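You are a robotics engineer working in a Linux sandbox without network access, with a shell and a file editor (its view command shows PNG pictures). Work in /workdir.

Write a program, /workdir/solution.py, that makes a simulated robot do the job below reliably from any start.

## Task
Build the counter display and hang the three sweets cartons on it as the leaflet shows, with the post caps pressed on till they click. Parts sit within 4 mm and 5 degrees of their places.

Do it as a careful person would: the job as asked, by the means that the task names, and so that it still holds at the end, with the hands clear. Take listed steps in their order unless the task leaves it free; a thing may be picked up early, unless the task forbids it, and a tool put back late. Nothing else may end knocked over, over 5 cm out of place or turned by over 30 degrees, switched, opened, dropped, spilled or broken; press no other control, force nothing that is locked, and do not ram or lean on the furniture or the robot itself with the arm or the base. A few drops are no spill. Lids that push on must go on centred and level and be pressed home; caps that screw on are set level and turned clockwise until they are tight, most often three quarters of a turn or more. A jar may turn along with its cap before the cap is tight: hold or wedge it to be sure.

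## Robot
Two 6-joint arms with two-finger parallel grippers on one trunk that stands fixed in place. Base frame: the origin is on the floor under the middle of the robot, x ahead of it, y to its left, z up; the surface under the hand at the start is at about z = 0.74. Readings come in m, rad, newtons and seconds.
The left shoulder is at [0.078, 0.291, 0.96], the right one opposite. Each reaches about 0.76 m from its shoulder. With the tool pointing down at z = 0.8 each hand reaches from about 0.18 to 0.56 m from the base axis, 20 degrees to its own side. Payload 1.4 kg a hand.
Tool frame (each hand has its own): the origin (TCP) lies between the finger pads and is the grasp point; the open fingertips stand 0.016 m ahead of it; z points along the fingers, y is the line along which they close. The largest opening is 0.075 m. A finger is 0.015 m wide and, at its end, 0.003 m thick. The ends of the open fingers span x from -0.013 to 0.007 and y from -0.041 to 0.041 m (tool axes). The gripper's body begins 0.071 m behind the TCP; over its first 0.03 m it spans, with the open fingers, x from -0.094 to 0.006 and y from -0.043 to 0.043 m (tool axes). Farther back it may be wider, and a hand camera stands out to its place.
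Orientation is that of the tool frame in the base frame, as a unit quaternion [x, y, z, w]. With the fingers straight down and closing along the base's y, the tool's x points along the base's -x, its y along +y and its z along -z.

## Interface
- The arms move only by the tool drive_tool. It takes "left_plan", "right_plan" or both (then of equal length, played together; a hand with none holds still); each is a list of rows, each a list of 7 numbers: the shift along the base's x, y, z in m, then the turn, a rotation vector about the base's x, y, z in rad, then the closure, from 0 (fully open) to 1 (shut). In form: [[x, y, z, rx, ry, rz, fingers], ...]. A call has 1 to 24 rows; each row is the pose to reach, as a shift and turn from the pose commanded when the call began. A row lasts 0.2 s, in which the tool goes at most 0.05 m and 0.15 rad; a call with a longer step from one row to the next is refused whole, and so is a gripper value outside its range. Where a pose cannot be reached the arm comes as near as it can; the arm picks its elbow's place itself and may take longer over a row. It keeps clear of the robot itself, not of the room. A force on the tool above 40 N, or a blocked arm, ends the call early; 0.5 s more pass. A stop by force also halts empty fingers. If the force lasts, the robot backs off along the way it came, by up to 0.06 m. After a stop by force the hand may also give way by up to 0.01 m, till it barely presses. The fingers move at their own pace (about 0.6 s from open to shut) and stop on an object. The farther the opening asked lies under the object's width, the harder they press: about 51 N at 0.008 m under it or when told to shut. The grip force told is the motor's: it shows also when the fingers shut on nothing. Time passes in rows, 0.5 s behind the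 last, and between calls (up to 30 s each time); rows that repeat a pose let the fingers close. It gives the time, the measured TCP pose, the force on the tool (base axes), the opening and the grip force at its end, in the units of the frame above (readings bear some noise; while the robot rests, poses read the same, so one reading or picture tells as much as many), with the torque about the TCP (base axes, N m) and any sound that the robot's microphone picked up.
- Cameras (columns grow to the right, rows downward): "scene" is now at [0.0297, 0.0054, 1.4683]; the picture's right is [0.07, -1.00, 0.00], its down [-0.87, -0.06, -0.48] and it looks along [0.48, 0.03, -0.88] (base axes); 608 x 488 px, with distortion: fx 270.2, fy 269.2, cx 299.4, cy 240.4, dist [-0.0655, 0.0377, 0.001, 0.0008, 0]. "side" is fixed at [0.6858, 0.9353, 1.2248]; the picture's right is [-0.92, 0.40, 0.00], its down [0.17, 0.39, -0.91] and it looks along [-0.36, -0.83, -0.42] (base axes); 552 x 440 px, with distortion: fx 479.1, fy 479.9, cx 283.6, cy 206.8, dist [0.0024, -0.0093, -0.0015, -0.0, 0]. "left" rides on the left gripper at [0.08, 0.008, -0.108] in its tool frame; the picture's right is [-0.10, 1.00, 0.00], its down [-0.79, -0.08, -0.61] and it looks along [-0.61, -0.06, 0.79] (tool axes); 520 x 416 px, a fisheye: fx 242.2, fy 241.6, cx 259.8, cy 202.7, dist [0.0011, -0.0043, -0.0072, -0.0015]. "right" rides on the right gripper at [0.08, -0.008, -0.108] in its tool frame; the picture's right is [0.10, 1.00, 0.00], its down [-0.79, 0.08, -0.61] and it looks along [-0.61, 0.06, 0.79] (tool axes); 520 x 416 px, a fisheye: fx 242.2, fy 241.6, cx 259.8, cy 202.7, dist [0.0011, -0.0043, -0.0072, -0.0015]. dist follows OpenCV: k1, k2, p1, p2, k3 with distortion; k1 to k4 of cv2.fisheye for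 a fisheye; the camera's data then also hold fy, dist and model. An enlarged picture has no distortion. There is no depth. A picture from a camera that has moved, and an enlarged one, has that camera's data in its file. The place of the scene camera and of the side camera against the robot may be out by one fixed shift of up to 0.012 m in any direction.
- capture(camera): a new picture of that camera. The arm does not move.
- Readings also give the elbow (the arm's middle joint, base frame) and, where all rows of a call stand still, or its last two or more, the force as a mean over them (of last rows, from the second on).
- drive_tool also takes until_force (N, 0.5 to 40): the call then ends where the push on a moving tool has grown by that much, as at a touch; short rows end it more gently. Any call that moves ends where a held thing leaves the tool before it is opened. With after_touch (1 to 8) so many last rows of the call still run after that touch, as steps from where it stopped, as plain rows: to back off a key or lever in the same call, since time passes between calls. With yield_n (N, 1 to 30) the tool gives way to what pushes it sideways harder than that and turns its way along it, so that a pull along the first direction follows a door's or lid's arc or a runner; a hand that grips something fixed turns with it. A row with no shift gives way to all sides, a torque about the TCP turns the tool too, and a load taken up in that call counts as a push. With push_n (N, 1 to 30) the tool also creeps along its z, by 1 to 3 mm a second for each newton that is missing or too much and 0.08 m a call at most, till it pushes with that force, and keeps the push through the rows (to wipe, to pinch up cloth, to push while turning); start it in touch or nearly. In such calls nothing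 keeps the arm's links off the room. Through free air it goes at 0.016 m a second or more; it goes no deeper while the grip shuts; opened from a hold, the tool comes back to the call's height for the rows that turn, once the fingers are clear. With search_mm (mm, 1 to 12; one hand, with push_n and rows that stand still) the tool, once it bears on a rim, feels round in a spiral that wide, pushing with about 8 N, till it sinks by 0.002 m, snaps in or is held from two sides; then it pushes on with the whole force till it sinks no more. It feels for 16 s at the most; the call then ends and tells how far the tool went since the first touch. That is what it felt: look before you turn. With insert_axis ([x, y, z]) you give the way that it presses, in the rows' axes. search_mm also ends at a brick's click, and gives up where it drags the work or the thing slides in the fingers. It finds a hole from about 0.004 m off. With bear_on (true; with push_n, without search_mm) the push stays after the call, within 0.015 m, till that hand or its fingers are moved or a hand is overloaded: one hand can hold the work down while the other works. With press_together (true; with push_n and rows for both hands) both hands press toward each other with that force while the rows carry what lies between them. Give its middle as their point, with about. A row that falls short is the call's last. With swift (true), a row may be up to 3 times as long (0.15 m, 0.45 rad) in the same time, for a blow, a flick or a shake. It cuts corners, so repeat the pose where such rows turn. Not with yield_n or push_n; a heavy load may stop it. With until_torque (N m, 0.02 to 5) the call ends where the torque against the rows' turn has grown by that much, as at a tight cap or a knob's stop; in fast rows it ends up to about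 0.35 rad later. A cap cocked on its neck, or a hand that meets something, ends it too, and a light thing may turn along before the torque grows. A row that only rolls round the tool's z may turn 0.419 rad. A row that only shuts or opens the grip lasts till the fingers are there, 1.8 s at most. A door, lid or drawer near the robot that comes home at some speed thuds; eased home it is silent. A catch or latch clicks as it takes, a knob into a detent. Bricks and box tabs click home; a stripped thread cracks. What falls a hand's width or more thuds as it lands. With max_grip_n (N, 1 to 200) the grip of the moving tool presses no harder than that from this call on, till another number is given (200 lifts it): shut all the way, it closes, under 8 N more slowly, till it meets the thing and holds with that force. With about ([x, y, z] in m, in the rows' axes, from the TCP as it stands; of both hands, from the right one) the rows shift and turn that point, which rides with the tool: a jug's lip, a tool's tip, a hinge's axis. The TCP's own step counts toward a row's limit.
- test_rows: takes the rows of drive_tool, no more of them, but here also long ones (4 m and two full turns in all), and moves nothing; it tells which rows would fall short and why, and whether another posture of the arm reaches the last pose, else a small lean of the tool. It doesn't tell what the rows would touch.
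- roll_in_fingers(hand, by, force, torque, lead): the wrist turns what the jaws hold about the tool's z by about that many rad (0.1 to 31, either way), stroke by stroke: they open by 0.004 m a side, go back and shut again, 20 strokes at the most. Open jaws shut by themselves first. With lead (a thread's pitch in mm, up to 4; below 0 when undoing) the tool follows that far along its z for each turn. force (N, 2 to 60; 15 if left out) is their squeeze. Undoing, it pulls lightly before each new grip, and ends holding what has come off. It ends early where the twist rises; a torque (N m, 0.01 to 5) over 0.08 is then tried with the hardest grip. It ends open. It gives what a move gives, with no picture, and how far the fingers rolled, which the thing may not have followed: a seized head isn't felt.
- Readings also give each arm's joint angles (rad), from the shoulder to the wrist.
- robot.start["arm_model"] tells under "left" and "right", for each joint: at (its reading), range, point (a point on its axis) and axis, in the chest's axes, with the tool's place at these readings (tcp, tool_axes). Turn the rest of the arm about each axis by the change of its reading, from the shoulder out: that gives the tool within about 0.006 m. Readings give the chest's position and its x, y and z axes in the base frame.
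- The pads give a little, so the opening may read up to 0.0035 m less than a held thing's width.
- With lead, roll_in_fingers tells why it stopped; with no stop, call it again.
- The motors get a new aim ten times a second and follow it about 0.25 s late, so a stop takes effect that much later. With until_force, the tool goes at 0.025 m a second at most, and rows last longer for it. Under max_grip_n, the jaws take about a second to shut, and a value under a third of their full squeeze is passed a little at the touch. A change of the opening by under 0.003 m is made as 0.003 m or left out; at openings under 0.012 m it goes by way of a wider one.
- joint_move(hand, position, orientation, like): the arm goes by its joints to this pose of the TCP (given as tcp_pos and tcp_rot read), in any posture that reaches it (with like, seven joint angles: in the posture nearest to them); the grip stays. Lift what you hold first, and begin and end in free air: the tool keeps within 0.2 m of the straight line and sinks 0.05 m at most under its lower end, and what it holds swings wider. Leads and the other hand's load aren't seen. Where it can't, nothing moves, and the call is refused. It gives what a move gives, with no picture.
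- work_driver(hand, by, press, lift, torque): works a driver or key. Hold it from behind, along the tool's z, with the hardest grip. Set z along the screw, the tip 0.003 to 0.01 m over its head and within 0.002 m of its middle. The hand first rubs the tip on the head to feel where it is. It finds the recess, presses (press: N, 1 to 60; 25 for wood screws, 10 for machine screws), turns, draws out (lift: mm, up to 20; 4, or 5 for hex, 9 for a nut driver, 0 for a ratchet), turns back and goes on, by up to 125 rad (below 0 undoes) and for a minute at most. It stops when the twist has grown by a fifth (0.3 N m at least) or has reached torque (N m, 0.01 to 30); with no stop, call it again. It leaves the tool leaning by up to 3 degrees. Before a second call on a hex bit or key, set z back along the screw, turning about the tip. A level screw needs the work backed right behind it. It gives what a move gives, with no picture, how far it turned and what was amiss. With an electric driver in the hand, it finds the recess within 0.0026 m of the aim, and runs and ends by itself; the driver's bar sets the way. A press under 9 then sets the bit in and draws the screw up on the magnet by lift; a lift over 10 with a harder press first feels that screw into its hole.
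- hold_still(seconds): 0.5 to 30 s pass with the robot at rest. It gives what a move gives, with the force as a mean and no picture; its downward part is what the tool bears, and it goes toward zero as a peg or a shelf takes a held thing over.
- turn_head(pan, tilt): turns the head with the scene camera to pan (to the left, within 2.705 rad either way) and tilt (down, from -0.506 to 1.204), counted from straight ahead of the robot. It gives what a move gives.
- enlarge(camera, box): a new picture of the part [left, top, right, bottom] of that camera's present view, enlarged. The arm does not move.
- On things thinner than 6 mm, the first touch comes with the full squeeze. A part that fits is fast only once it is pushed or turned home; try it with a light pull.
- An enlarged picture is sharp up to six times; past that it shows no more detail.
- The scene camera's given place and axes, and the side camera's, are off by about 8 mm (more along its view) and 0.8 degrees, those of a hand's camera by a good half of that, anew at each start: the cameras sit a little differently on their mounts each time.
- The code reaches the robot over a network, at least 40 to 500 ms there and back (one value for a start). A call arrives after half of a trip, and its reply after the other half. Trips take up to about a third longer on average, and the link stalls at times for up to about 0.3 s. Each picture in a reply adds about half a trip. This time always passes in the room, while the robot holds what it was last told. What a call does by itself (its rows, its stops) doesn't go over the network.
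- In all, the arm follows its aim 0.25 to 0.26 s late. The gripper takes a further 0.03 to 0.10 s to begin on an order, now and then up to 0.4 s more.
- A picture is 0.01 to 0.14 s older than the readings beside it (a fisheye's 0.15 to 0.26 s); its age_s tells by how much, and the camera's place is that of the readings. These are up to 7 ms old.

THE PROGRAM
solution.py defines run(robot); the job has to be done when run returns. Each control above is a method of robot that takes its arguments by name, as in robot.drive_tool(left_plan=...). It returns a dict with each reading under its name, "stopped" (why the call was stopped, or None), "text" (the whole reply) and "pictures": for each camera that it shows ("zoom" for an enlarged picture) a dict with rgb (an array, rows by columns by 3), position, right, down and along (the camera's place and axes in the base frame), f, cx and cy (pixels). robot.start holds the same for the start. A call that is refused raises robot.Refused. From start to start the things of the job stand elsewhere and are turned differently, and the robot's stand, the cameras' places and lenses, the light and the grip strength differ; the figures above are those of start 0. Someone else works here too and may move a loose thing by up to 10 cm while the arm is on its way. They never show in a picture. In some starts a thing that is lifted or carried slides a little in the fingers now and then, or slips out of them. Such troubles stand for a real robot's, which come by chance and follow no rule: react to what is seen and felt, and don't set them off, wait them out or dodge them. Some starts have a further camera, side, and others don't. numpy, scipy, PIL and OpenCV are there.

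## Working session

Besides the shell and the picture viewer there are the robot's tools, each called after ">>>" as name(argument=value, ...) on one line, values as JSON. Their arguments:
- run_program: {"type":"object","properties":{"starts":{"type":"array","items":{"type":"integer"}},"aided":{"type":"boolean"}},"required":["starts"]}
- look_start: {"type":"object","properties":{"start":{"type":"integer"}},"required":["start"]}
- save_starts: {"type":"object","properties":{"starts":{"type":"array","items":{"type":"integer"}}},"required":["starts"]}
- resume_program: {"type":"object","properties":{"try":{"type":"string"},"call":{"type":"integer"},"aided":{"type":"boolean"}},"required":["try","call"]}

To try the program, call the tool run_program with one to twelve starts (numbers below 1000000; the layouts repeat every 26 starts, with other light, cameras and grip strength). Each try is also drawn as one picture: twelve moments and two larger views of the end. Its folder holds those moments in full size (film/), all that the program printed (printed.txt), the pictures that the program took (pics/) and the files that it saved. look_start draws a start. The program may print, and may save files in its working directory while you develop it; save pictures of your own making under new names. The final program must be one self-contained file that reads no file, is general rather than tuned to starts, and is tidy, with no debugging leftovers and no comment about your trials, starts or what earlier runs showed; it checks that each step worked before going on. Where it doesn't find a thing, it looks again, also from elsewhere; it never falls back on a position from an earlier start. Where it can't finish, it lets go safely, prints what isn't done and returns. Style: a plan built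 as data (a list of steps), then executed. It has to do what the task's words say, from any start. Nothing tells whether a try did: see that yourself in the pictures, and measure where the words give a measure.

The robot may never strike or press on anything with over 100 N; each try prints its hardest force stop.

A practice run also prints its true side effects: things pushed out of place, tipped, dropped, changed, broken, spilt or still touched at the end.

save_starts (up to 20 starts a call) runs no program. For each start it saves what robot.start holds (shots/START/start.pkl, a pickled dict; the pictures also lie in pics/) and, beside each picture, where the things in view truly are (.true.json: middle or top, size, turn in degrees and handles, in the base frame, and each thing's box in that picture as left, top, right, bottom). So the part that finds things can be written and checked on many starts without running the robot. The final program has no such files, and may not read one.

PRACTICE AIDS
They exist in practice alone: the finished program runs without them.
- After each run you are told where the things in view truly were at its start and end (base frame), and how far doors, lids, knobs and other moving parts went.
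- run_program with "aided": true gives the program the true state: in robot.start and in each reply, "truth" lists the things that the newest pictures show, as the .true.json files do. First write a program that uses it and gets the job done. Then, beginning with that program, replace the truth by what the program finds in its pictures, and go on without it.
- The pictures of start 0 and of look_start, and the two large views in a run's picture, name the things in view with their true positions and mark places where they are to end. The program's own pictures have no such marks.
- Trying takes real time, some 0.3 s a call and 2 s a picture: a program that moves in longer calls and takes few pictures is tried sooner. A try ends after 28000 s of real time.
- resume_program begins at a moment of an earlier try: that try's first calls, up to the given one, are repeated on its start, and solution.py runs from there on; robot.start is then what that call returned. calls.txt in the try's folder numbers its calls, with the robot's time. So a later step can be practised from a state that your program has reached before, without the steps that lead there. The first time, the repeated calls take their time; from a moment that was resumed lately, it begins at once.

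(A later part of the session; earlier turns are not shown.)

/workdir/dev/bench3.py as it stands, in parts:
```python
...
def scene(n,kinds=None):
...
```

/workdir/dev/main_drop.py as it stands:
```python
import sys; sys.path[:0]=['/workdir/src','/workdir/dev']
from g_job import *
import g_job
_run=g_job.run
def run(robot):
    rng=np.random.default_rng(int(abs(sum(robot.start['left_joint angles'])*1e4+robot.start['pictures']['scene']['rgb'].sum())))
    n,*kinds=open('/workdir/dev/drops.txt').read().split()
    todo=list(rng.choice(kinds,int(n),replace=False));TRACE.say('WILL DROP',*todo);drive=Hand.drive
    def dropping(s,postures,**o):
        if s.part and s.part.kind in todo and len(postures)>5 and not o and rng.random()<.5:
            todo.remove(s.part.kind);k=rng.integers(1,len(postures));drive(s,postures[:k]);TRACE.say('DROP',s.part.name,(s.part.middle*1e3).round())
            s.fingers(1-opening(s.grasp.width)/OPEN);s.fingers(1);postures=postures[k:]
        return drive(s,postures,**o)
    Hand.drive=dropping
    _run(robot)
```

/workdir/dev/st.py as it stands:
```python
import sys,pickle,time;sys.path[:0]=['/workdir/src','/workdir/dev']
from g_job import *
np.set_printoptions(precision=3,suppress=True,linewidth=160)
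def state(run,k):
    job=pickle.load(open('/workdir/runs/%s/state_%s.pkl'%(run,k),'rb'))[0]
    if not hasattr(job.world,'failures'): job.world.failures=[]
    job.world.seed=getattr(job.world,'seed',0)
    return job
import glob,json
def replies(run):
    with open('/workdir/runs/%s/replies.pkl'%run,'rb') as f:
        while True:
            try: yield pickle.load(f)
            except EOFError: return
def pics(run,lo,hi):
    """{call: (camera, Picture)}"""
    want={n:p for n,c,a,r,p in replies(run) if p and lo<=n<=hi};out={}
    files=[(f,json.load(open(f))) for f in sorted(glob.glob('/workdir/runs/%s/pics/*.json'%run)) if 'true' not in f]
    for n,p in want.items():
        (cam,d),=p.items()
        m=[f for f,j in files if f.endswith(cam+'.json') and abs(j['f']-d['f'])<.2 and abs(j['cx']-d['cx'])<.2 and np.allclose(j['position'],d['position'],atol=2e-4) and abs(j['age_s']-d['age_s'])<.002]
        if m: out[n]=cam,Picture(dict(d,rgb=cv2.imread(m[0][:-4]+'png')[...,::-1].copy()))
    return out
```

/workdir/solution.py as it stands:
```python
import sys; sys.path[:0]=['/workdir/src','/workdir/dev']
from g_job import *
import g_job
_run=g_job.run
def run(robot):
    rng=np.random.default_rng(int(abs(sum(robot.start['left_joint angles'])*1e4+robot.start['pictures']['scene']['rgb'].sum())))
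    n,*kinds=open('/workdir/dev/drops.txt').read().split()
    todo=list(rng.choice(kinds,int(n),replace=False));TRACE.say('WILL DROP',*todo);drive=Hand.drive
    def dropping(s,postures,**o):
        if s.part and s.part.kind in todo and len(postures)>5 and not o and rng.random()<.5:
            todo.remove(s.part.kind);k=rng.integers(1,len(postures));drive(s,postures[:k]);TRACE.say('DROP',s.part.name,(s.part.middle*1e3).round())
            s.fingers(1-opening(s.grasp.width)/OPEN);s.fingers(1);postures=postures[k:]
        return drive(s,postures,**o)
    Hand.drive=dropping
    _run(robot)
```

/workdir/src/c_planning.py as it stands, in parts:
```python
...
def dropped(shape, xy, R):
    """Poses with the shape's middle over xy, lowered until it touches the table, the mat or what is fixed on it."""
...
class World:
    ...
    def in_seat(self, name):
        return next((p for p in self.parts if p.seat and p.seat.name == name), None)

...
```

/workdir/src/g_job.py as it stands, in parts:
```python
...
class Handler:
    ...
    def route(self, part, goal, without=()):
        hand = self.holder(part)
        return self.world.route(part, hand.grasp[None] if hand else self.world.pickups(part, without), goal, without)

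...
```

```bash
cd /workdir; grep -v "miss\|MEM" runs/034_start341/trace.txt | sed -n 76,96p | cut -c1-250; sed -n 55,135p src/c_planning.py
```

```text
[144 209/500] STATE 3 call 144
[145 209/503] leg notched pegboard 1.3 left at [-5.0, 35.0, 90.0] z [0.87, 0.0, -0.5] w49 -> grooves notched [25.0, 0.0, 115.0]
[151 221/522] look037 l m0.57/334 cam[-0.4 -0.1 -0.6 -0.1 -0.0 0.3] | notched q0.55 d[0.6 0.3 -0.9 -0.3 -0.0 -0.1] ERR[0.6, 0.3, -0.4] yaw-0 tilt 0/0
[152 225/526]    drive left 7 {'until_force': 12} F [-0.3, -0.8, 1.0] w 0.0619 0.0 
[154 227/530]    drive left 1 {'max_grip_n': 50.0} F [0.9, -0.2, 2.5] w 0.0479 55.2 
[155 228/533]    drive left 6 {} F [0.0, 0.7, -1.5] w 0.0 41.0 stopped in row 5 (left hand): the held thing left the tool; the commanded pose is now the measured one
[156 230/535] TROUBLE the notched pegboard slipped out of the left hand 
[157 232/538]    drive left 5 {'until_force': 8} F [1.4, 0.4, -0.7] w 0.0 40.9 
[160 237/545] kit 0.47 0.47 [ 1.3 -0.3  0.   0.   0.  -0. ]
[168 237/558] found notched pegboard [60.0, 316.0, 43.0] ERR[0.6, -0.1, 0.7] yaw-0 tilt 0/0 v1.00 m0.66(t0) v1.00 m0.15(t0)
[169 237/562] leg notched pegboard 1.3 left at [-5.0, -35.0, 90.0] z [0.87, 0.0, -0.5] w49 -> grooves notched [25.0, 0.0, 115.0]
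[173 244/570] look039 l m0.62/392 cam[-0.3 0.1 0.1 -0.2 0.1 0.0] | notched q0.56 d[0.6 0.0 -1.3 -0.2 0.4 -0.2] ERR[1.2, -0.0, -0.6] yaw-0 tilt 0/0
[174 247/574]    drive left 7 {'until_force': 12} F [-0.9, -0.1, 0.1] w 0.0619 0.1 
[175 249/577]    drive left 1 {'max_grip_n': 50.0} F [-1.3, 0.1, 1.6] w 0.0479 54.6 
[179 250/584] look040 l m0.63/423 cam[-0.5 0.2 -0.7 0.1 0.2 0.1] | notched q0.67 d[0.9 0.6 -0.4 0.2 0.2 0.5] ERR[0.0, -0.0, -0.5] yaw0 tilt 1/1
[179 250/584] leg notched pegboard 1.3 left at [-5.0, -35.0, 90.0] z [0.87, 0.0, -0.5] w49 -> grooves notched [25.0, 0.0, 115.0]
[180 255/591]    drive left 16 {} F [0.2, -0.5, 0.1] w 0.0 0.2 stopped in row 16 (left hand): the held thing left the tool; the commanded pose is now the measured one heard: thud
[181 256/593] TROUBLE the notched pegboard slipped out of the left hand 
[182 259/596]    drive left 5 {'until_force': 8} F [0.5, -0.7, 1.1] w 0.0 41.8 
[185 265/603] kit 0.49 0.49 [ 1.4 -0.1  0.   0.   0.  -0. ]
[193 265/621] found notched pegboard None  v1.00 m0.17(t2) v1.00 m0.33(t7) v1.00 m0.10(t2)
    side = np.sign(T[0, 2])
    beyond = (side * apply(T, np.array(rect((-5, 7), span(width / MM / 2 + 10), 16)) * MM)[:, 0]).max() / MM - 2.3
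    return at(-side * beyond, 0, 0.6) @ T, width, force, cost + 1.5


def panel_pinches(height):
    rows = [p for y in (0, 30, -30, 60, -60) for p in pinches((0, y, height - 14), X, 6, 50, abs(y) / 100)]
    if height < 75:
        for y, tilt in [*itertools.product((0, 30, -30), (0, 7, -7, 14, -14, 20, -20)), *[(y, 0) for y in (55, -55, 80, -80)]]:
            width = height * np.cos(tilt * DEG) + 6 * abs(np.sin(tilt * DEG))
            cost = abs(y) / 60 + abs(tilt) / 12 + LAST_RESORT * (abs(tilt) > 16)
            rows += [p for p in pinches((0, y, height / 2), Z, width, 25, cost, depth=-1 if tilt else 2, tilt=tilt) if abs(p[0][1, 2]) < 0.55]
    else:
        for (y, width, cost), lean, half in itertools.product(TEETH, range(-90, 91, 10), (0, 180)):
            R = rot(Z, half * DEG) @ rot(Y, -lean * DEG) @ DOWN
            edge = ((-3 if half else 3, y, 77.8), (-7, 0, -13)) if lean > 0 else ((0, y, 77.8), (5 if lean else -1, 0, -16))
            rows.append((at(*edge[0], R=R) @ at(*edge[1]), width * MM, 50, cost + abs(lean - 80) / 60))
    return rows + [by_the_tips(*row) for row in rows if abs(row[0][0, 2]) > 0.7 and abs(row[0][0, 1]) < 0.01]


def hook_pinches():
    """By the peg, best at a slant from which the hand's camera still sees the hook's plate, or by the top."""
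    by_peg = [(at(z=-30) @ turn(X, roll) @ T, width, force, cost + abs(roll) / 40 + 3 * ramp(T[0, 2], 0.68, 0.45))
              for x in (-22, -29, -36) for roll in (0, 30, -30, 60, -60, 90)
              for T, width, force, cost in pinches((x, 0, -0.5), Y, 4, 50, -(x + 22) / 30, depth=7, step=15 if roll else 5)]
    return by_peg + pinches((0, 0, -5), X, 13.4, 50, 0.3, step=10)


def carton_pinches():
    """By the sides, best so that the fingers' thick ends stay clear of the tabs of the cartons that hang next to it."""
    tab, fingers = Shape(solid(box(span(1.5), (44, 46), (65, 89))), spacing=2), planes_of(hand_bodies(np.eye(4), 57 * MM))
    by_sides = [(T, width, force, cost + 3 * ramp(gap(tab, inv(T)[None], fingers)[0], 5 * MM, -3 * MM)) for z in (22, 35, 45) for x in (0, 9, -9)
                for T, width, force, cost in pinches((x, 0, z), Y, 52, 12, abs(x) / 30, depth=6, step=10)]
    by_tab = [p for p in pinches((0, 0, 90), X, 3, 15, 2, depth=8) if p[0][2, 2] < -0.7]
    return by_sides + pinches((0, 0, 36), X, 34, 12, 1.5, depth=6, step=10) + by_tab


PINCHES = {
    "post": lambda: [p for z in range(25, 230, 20) for axis, width, cost in ((Y, 24, 0), (X, 20, 1))
                     for p in pinches((0, 0, z), axis, width, 50, cost + abs(z - 125) / 100, depth=5)],
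    "plain": lambda: panel_pinches(70),
    "notched": lambda: panel_pinches(85),
    "sign": lambda: panel_pinches(50),
    "hook": hook_pinches,
    "cap": lambda: [p for z in (7.5, 9.5, 11) for axis, width in ((Y, 29), (X, 25))
                    for p in pinches((0, 0, z), axis, width, 30, z / 15 - 0.5, depth=10, step=10)],
    "carton": carton_pinches,
}


# Blocks (mm) within the parts that the fingers can close on: the axes to close along, the skew (degrees) and force they bear.
BLOCKS = {
    "post": [((span(10), span(12), (50, 200)), (0, 1), 15, 50)],
    "plain": [((span(3), span(80), (0, 70)), (0, 2, 2), 15, 30)],
    "notched": [((span(3), span(110), (0, 75)), (0,), 10, 50), *[((span(3), span(24.5, y), (77, 85)), (1,), 8, 50) for y in (35, -35)]],
    "sign": [((span(3), span(80), (0, 50)), (0, 2, 2), 15, 30)],
    "hook": [(((-6.7, -3.7), span(10), (-40, 0)), (0, 1), 15, 30), ((span(6.7), span(10), (-17, 4)), (0, 1), 25, 30),
             (((-50, -10), span(2), span(2, -30)), (1, 2), 45, 50)],
    "cap": [((span(12.5), span(14.5), (0, 15)), (0, 1, 0, 1, 2), 40, 20)],
    "carton": [((span(17), span(26), (0, 52)), (0, 1, 1), 28, 12), ((span(1.5), span(24), (68, 96)), (0,), 15, 15)],
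}


def random_grasps(kind, rng, n):
    """Grasps anywhere on the part's blocks and from any side, also askew."""
    blocks = [(np.array(size).T * MM, np.eye(3)[k], skew, force) for size, axes, skew, force in BLOCKS[kind] for k in axes]
    pick = rng.integers(len(blocks), size=n)
    size, axis, skew, force = (np.array(a)[pick] for a in zip(*blocks))
    skew = skew * DEG * rng.random(n)
    extent = size[:, 1] - size[:, 0]
    shift = (extent - 6 * MM).clip(0) * rng.uniform(-0.5, 0.5, (n, 3)) * (1 - axis)
    y = rng.choice([-1, 1], (n, 1)) * unit(axis + np.tan(skew)[:, None] * unit(np.cross(axis, rng.normal(size=(n, 3)))))
    z = unit(np.cross(y, rng.normal(size=(n, 3))))
    back = rng.uniform([-3, 0, -15], [1, 0, -5], (n, 3))
    tool = pose(size.mean(1) + shift, np.stack([np.cross(y, z), y, z], -1)) @ pose(back * MM)
    width = np.minimum((np.abs(y) * extent).sum(1), (extent * axis).sum(1) / np.cos(skew) + 0.015 * np.tan(skew))
    cost = 2 + 5 * skew + 4 * ramp(back[:, 2], -12, -15) + norm(size.mean(1) + shift - SHAPES[kind].centre, axis=1) / SHAPES[kind].radius
    return Grasps(tool, width, force, cost, rng.integers(2, size=n), 0 * cost)[width < OPEN - 4 * MM]


def tipped(shape, tool, width):
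```

```bash
cd /workdir/dev; export OMP_NUM_THREADS=1; (timeout 300 python3 bench3.py 0 15 notched > /tmp/b3a.txt 2>&1 & timeout 300 python3 bench3.py 15 30 notched > /tmp/b3b.txt 2>&1; wait); cat /tmp/b3a.txt /tmp/b3b.txt | cut -c1-170 | head -40; sed -n 470,700p ../src/c_planning.py
```

```text
FAIL 0 L22 grooves notched at [-37, -14, 13] up [-1.0, 0.0, 0.0] 160s <TROUBLE there is no way to get at the notched pegboard > <TROUBLE there is no way to get at the not
ok 1 L12 grooves notched at [18, 11, 13] up [1.0, 0.0, 0.0] 5s notched:r>air(13) <path 1s room 4 nFalse> <TROUBLE no free way for the right arm > notched:r>air(5) <path 1
FAIL 2 L21 grooves notched at [86, 124, 13] up [-1.0, 0.0, 0.0] 92s <TROUBLE there is no way to get at the notched pegboard > <TROUBLE there is no way to get at the notch
ok 3 L21 grooves notched at [-54, 83, 13] up [1.0, 0.0, 0.0] 0s
ok 4 L18 grooves notched at [-15, -6, 13] up [1.0, 0.0, 0.0] 2s notched:r>air(10) <path 1s room 4 nFalse> <TROUBLE no free way for the right arm > notched:r>air(6) <path 
ok 5 L17 grooves notched at [3, 14, 13] up [-1.0, 0.0, 0.0] 4s <blocker yellow sweets carton>
ok 6 L11 grooves notched at [-106, 89, 13] up [-1.0, 0.0, 0.0] 4s notched:r>air(12) notched:l>air(5)
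ok 7 L24 grooves notched at [-73, 56, 13] up [1.0, 0.0, 0.0] 0s
ok 8 L18 grooves notched at [-13, 35, 13] up [1.0, 0.0, 0.0] 0s
ok 9 L10 grooves notched at [-59, -2, 13] up [-1.0, 0.0, 0.0] 0s
ok 10 L20 grooves notched at [-35, 39, 13] up [1.0, 0.0, 0.0] 1s notched:l>rack notched(12)
ok 11 L3 grooves notched at [-152, 28, 13] up [1.0, 0.0, 0.0] 0s
ok 12 L15 grooves notched at [-24, 5, 13] up [-1.0, 0.0, 0.0] 1s notched:r>air(14)
ok 13 L23 grooves notched at [-55, 104, 13] up [-1.0, 0.0, 0.0] 1s notched:l>air(11)
ok 14 L3 grooves notched at [28, 58, 13] up [-1.0, 0.0, 0.0] 0s
ok 15 L24 grooves notched at [21, 199, 3] up [-1.0, 0.0, 0.0] 1s
ok 16 L14 grooves notched at [-78, -6, 13] up [-1.0, 0.0, 0.0] 0s
ok 17 L19 grooves notched at [-5, 47, 13] up [-1.0, 0.0, 0.0] 1s notched:l>air(12)
FAIL 18 L23 grooves notched at [1, 27, 13] up [-1.0, 0.0, 0.0] 203s <TROUBLE there is no way to get at the notched pegboard > <TROUBLE there is no way to get at the notch
            if not len(i):
                break
            q = arm.solve(place @ grasps.tool[i, None] @ pose(np.array([0, 0.25, 0.5, 1])[:, None] * shift))
            slack = np.where(np.abs(np.diff(q, axis=1)).max((1, 2)) < 0.7, arm.slack(q).min(1) + 10 * grasps.leeway[i], -1)
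            i, q = i[slack > LEAST_SLACK], q[slack > LEAST_SLACK, 1:]
            if not len(i):
                continue
            clear = arm.gap(q.reshape(-1, 6), np.repeat(opening(grasps.width[i]), 3), np.concatenate([planes, own])).reshape(-1, 3)
            clear += grasps.leeway[i, None]
            new = np.where((clear.min(1) > 0) & (clear[:, 2] > 4 * MM), 0.1 * k + 4 * MM / np.maximum(clear[:, 2], MM), np.inf)
            i, new = i[new < cost[i]], new[new < cost[i]]
            cost[i], back[i] = new, shift
        return cost, back

    def at_seats(self, part, seats, grasps, without):
        """For each grasp the cost at the best of the seats, and that seat's index."""
        costs = np.array([self.reach(part, seat, grasps, without)[0] + seat.cost for seat in seats])
        return costs.min(0), costs.argmin(0)

    def pickups(self, part, without=()):
        """The grasps with which a part can be taken from where it is. Odd ones are sought where the usual ones are few."""
        def possible(grasps):
            grasps = replace(grasps, leeway=grasps.leeway + part.cramped * MM)
            return grasps.plus(self.reach(part, self.exit(part), grasps, without)[0])

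        found = possible(self.grasps[part.kind])
        if len(found) < 8 and part.seat.name == "table":
            grasps = random_grasps(part.kind, self.lots(), 120000)
            grasps = grasps[np.isfinite(self.hopes(part.pose[None], grasps, LEAST_SLACK, TABLE_Z * MM)[0])]
            grasps = grasps[hand_gap(part.pose @ grasps.tool, opening(grasps.width), MAT.planes) > 0]
            found = found.also(possible(fitting(part.kind, grasps[:9000 if part.cramped else 3000])))
        return found

    def enders(self, part, goal, without=()):
        """The grasps with which a part can be brought into the goal seat."""
        grasps = self.grasps[part.kind]
        return grasps.plus(self.at_seats(part, variants(part.kind, goal), grasps, without)[0])

    def built(self, kinds=("post", "hook", *RACKS)):
        """The world as it will be when the parts of these kinds are in the display, with no loose things."""
        later = copy.copy(self)
        later.parts = [p for p in self.parts if p.kind not in (*kinds, *SET_DOWN)]
        later.parts += [Part(kind, kind, seat.pose, seat) for kind in kinds for seat in SEAT_LIST if seat.name.startswith(TAKES[kind][-1])]
        return later

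    def hardship(self, part):
        """How hard a part is to pick up: the mean cost of the few best grasps."""
        return np.sort(np.r_[self.pickups(part).cost, [9] * 6])[:6].mean()

    def asides(self, part, goal):
        """Legs that bring a loose part to where it is out of the way and can still be had once the display stands."""
        later, rng = self.built(), self.lots()
        seats, starts, ends = self.spare_seats(part, rng), self.pickups(part).some(80, rng), later.enders(part, goal).some(120, rng)
        lanes = [(LANE, at(y=y)) for y in (-80, 80)] + [(LANE, p.pose) for p in self.parts if p.seat and p.seat.name.startswith("rail")]
        room = np.array([gap(part.shape, poses_of(seats), planes_of([lane])) for lane in lanes])
        extra = [s.cost for s in seats] + 2 * (1 - room / FAR).clip(0, 1.5).sum(0)
        hope = extra + sum((self.hopes(poses_of(seats), g) + g.cost).min(1, initial=np.inf) for g in (starts, ends))
        legs = []
        for k in hopeful(hope, 80):
            before = starts.cost + self.reach(part, seats[k], starts)[0]
            cost = before.min() + extra[k]
            if np.isfinite(cost) and np.isfinite(cost := cost + (ends.cost + later.reach(part, seats[k], ends)[0]).min()):
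                legs.append(Leg(cost, starts[before.argmin()], seats[k], final=True))
            if len(legs) == 8:
                break
        return sorted(legs, key=lambda leg: leg.cost)

    def riddance(self, part, grasp, blind):
        """The best way to be rid of a held part: into a spare seat, or else onto the mat as flat as the hand can lay it."""
        tilts = rot(X, np.array([0, 15, -15, 30, -30]) * DEG)[:, None] @ rot(Y, np.arange(-60, 61, 15) * DEG)
        faces = pose(R=tilts.reshape(-1, 3, 3) @ DOWN @ grasp.tool[:3, :3].T) @ pose(-part.shape.centre)
        faces[:, 2, 3] -= np.minimum(lowest([(part.shape, faces)]), lowest(hand_bodies(faces @ grasp.tool, opening(grasp.width))) - MM)
        faces = faces[np.argsort(apply(faces, part.shape.centre)[:, 2])]
        for seats in [self.spare_seats(part, self.rng)] * (not blind) + [self.free_spots(part, faces[:n], self.rng) for n in (3, 12, 45)]:
            for k in hopeful(self.hopes(poses_of(seats), grasp[None])[:, 0] + [s.cost for s in seats], 60):
                if np.isfinite(self.reach(part, seats[k], grasp[None])[0][0]):
                    return Leg(0, grasp, seats[k])

    def route(self, part, starts, goal, without=()):
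        """The first leg of the cheapest way to bring a part, held with one of the starts, into the goal seat."""
        if not len(starts):
            return None
        seats = variants(part.kind, goal)
        cost, which = self.at_seats(part, seats, starts, without)
        askew = np.where((starts.skew < 23 * DEG) & (part.kind in RACKS), LAST_RESORT, np.inf)
        cost += np.where((starts.skew > 16 * DEG) & bool(goal.mates), askew, 0)
        i = (starts.cost + cost).argmin()
        best = Leg(starts.cost[i] + cost[i], starts[i], seats[which[i]], final=True)
        if best.cost > starts.cost.min() + REGRASP + 1 and len(ends := self.enders(part, goal, without)):
            for draw, between in enumerate((0, 300, 500)):
                best = Router(self, part, without, starts, ends, between, self.lots(draw)).first_leg(best)
                if np.isfinite(best.cost):
                    break
        return best if np.isfinite(best.cost) else None

    def spare_seats(self, part, rng):
        """Free places where the part can be put down for a while."""
        if part.kind not in SET_DOWN:
            return [v for s in self.free_seats(part) if not s.name.startswith("grooves") for v in variants(part.kind, s)[:2]]
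        first, *others = SET_DOWN[part.kind]
        return self.free_spots(part, np.array([first] + [face @ same for face in others for same in SAME[part.kind]]), rng)

    def free_seats(self, part):
        """The seats for parts of this kind that are complete and hold no other part."""
        return [s for s in SEAT_LIST if s.name.startswith(TAKES[part.kind]) and self.in_seat(s.name) in (None, part)
                and len(self.mates(s)) == len(s.mates)]

    def free_spots(self, part, faces, rng, n=2500):
        """Clear places on the mat for the part, lying as one of the faces say; the first is preferred."""
        face = rng.integers(len(faces), size=n) * (rng.random(n) < 0.6)
        spots = rng.uniform([MAT_X[0] + 40, MAT_Y[0] + 30, 0], [MAT_X[1] - 40, MAT_Y[1] - 30, 0], (n, 3)) * MM
        T = pose(spots, rot(Z, rng.uniform(0, 2 * np.pi, n))) @ faces[face]
        planes = planes_of(self.bodies([part]))
        beside = planes[(planes @ np.array([0, 0, -0.02, 1])).max(1) > 0.021]
        free = gap(part.shape, T, beside) > 0.018
        return [resting(t, 0.5 * (f > 0)) for t, f in zip(T[free], face[free])]

    def hopes(self, places, grasps, slack=2 * LEAST_SLACK, floor=0.0):
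        """A quick guess at the cost of each grasp at each of the part's poses, from the joints' limits and the floor alone."""
        cost = np.full((len(places), len(grasps)), np.inf)
        for hand, arm in enumerate(self.arms):
            g = np.flatnonzero(grasps.hand == hand)
            T = places[:, None] @ grasps.tool[g]
            room = arm.slack(arm.solve(T))
            p, k = np.nonzero(room > slack)
            above = lowest(hand_bodies(T[p, k], opening(grasps.width[g[k]]))) > floor
            cost[p, g[k]] = np.where(above, 0.1 / room[p, k], np.inf)
        return cost

    def showing(self, part, grasp, start, eye, n=20000):
        """A posture near start in which a held part turns its telling side to the eye, and the hand's camera sees the mat."""
        arm, planes = self.arms[grasp.hand], self.planes(grasp.hand, [part])
        middles = apply(inv(self.kit), self.rng.uniform([0.22, -0.22, 0.92], [0.45, 0.22, 1.17], (n, 3)))
        places = pose(middles, Rotation.random(n, self.rng).as_matrix()) @ pose(-part.shape.centre)
        tools = places @ grasp.tool
        q = arm.solve(tools)
        facing = np.abs((places[:, :3, :3] @ TELLING_SIDE[part.kind] * unit(eye - middles)).sum(1))
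        astray = 1 + (tools[:, :3, :3] @ HAND_SIGHT * unit(middles)).sum(1)
        cost = 8 * np.abs(facing - 0.8) + 2 * astray + 2 * norm((q - start) * LEVER, axis=1) + exposure(middles) / 2
        cost[arm.slack(q) < 0.12] = np.inf
        best = hopeful(cost, 150)
        best = best[arm.gap(q[best], grasp.width, planes, (part.shape, inv(grasp.tool))) > 0.025]
        covered = [hidden(apply(places[k], part.shape.points), eye, planes_of(arm.bodies(q[k], grasp.width)), -MM).mean() for k in best]
        return q[best[(cost[best] + 6 * np.array(covered)).argmin()]] if len(best) else start

    def vantage(self, hand, mount, points, odds, n=20000):
        """The posture from which a hand's camera best sees the points, going by their odds; and how well it does."""
        arm, planes = self.arms[hand], self.planes(hand)
        R = Rotation.random(n, self.rng).as_matrix()
        R = R[R[:, 2, 2] < -0.45]
        aims = points[self.rng.choice(len(points), len(R), p=odds / odds.sum())]
        cameras = pose(aims - R[..., 2] * self.rng.uniform(0.22, 0.4, (len(R), 1)), R)
        q = arm.solve(cameras @ inv(mount))
        cameras, q = (a[arm.slack(q) > 0.12] for a in (cameras, q))
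        seen = apply(inv(cameras), points)
        worth = odds * ramp(unit(seen)[..., 2], 0.65, 0.85) * ramp(norm(seen, axis=2), 0.55, 0.25)
        best = np.argsort(-worth.sum(1))[:400]
        best = self.rng.permutation(best[arm.gap(q[best], OPEN, planes) > 0.025])[:40]
        merits = [worth[k] @ ~hidden(points, cameras[k, :3, 3], planes_of(self.standing() + arm.bodies(q[k], OPEN))) for k in best]
        return (q[best[np.argmax(merits)]], max(merits)) if merits else (PARKED, 0)

    def meeting(self, part, place, mine, other, without=()):
        """Cost and back-off shift for one hand of a handover while the other holds the part at place."""
        arm, second = self.arms[mine.hand], self.arms[other.hand]
        planes = planes_of(self.bodies([part, *without]) + second.bodies(second.solve(place @ other.tool), opening(other.width)))
        clear = arm.gap(arm.solve(place @ mine.tool)[None], opening(mine.width), planes)[0]
        cost, back = self.back_off(arm, part.shape, place, mine[None], planes)
        return (cost + self.misgiving(place, mine[None]))[0] + (0.008 / clear if clear > 0.006 else np.inf), back[0]


class Router:
    """Seeks the cheapest chain of set-downs and handovers from one of the start grasps to one of the end grasps.

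    Each link has a guessed cost at first, and is checked in full only once it lies on the best chain.
    """

    def __init__(self, world, part, without, starts, ends, between, rng):
        self.world, self.part, self.without = world, part, without
        starts, ends, usual = starts.some(80, rng), ends.some(120, rng), world.grasps[part.kind]
        self.grasps = grasps = starts.also(usual[rng.permutation(len(usual))[:between]]).also(ends)
        self.is_start, self.is_end = np.arange(len(grasps)) < len(starts), np.arange(len(grasps)) >= len(grasps) - len(ends)
        self.seats = world.spare_seats(part, rng)
        self.at_seat = world.hopes(poses_of(self.seats), grasps)
        self.passing = np.full((len(grasps), len(grasps)), np.inf)
        self.seat_checked, self.meetings = np.zeros(len(self.seats), bool), {}
        if between or part.kind not in SET_DOWN:
            middles = apply(inv(world.kit), rng.uniform([0.25, -0.15, 0.93], [0.44, 0.2, 1.12], (1500, 3)))
            places = pose(middles, Rotation.random(len(middles), rng).as_matrix()) @ pose(-part.shape.centre)
            self.places = places[gap(part.shape, places, planes_of(world.bodies([part, *without]))) >= 0.03]
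            self.in_air = world.hopes(self.places, grasps) + (part.kind in SET_DOWN) + exposure(apply(self.places, part.shape.centre))[:, None] / 4
            by_a_tooth = (part.kind == "notched") & (grasps.width > 0.02)
            self.in_air += 3 * by_a_tooth * ramp(self.places[:, 2, 2:3], 0.95, 0.3)
            for a in np.flatnonzero(~self.is_end):
                b = np.flatnonzero(~self.is_start & (grasps.hand != grasps.hand[a]))
                b = b[hand_gap(grasps.tool[b], opening(grasps.width[b]), planes_of(hand_bodies(grasps.tool[a], opening(grasps.width[a])))) > 0.008]
                there = self.in_air[np.isfinite(self.in_air[:, a])]
                self.passing[a, b] = (there[:, a, None] + there[:, b]).min(0, initial=np.inf)

    def best_chain(self, distrust):
        """The cheapest chain's cost and its links (grasp, seat or None, next grasp); unchecked links cost distrust more."""
        at_seat = self.at_seat + distrust / 2 * ~self.seat_checked[:, None]
        passing = self.passing + distrust
        for a, b in self.meetings:
            passing[a, b] = self.passing[a, b]
        to_go = np.where(self.is_end, 0, np.inf)
        while True:
            taking = np.where(self.is_start, np.inf, REGRASP + self.grasps.cost + to_go)
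            by_seat = at_seat + ((at_seat + taking).min(1) + [s.cost for s in self.seats])[:, None]
            by_air = passing + taking
            shorter = np.minimum(by_seat.min(0, initial=np.inf), by_air.min(1))
            if not (shorter < to_go).any():
                break
            to_go = np.minimum(to_go, shorter)
        total = np.where(self.is_start, self.grasps.cost + to_go, np.inf)
        links, a = [], total.argmin()
        while np.isfinite(total.min()) and not self.is_end[a]:
            seat = None if by_air[a].min() == to_go[a] else by_seat[:, a].argmin()
            links.append((a, seat, (by_air[a] if seat is None else at_seat[seat] + taking).argmin()))
            a = links[-1][2]
        return total.min(), links

    def check(self, a, seat, b):
        """Puts a link's true cost in place of the guess. Grasps that disappoint are trusted less elsewhere."""
        world, grasps = self.world, self.grasps
        if seat is not None:
            g = np.isfinite(self.at_seat[seat])
            self.at_seat[seat, g] = world.reach(self.part, self.seats[seat], grasps[g], self.without)[0]
            self.seat_checked[seat] = True
            self.at_seat[np.ix_(~self.seat_checked, g & np.isinf(self.at_seat[seat]))] += 0.05
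            return
        hope = self.in_air[:, a] + self.in_air[:, b]
```

```bash
cd /workdir/dev; cat > t57.py <<'E'
from bench3 import *
import st
def test(job,p,name):
    w=job.world;plain=w.in_seat('grooves plain');t=time.time();H=job.handler
    a=H.route(p,SEATS['grooves notched'],[plain]);b=H.route(p,SEATS['rack notched'],[plain]);c=H.route(plain,SEATS['rack plain'])
    print(name,[None if l is None else (round(float(l.cost),1),l.seat.name) for l in (a,b,c)],'%.0fs'%(time.time()-t),flush=True)
for n in map(int,sys.argv[1:]):
    if n<100: test(*scene(n,['notched']))
    else:
        job=st.state('034_start341',3);w=job.world;p=w.in_seat('rack notched')
        T=dropped(p.shape,np.array([[.092,.001]]),rot(Y,98*DEG))[0];p.lay(T);test(job,p,'341')
        T=dropped(p.shape,np.array([[.092,.001]]),rot(Y,-82*DEG))[0];p.lay(T);test(job,p,'341b')
E
export OMP_NUM_THREADS=1; (timeout 200 python3 t57.py 0 2 > /tmp/a.txt 2>&1 & timeout 200 python3 t57.py 18 341 > /tmp/b.txt 2>&1; wait); cat /tmp/a.txt /tmp/b.txt | cut -c1-200 | tail -20
```

```text
0 L22 grooves notched at [-37, -14, 13] up [-1.0, 0.0, 0.0] [(3.8, 'grooves notched'), (9.5, 'air'), (8.8, 'air')] 2s
2 L21 grooves notched at [86, 124, 13] up [-1.0, 0.0, 0.0] [None, None, (9.4, 'air')] 1s
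18 L23 grooves notched at [1, 27, 13] up [-1.0, 0.0, 0.0] [None, None, (7.3, 'air')] 2s
341 [None, None, (7.0, 'air')] 1s
341b [(16.4, 'air'), (17.0, 'air'), (7.0, 'air')] 5s
```

```bash
cd /workdir; cp -r src dev/src_2350; echo "1 post none none" > dev/drops.txt; cp dev/main_drop.py solution.py
```

```text
(no output)
```

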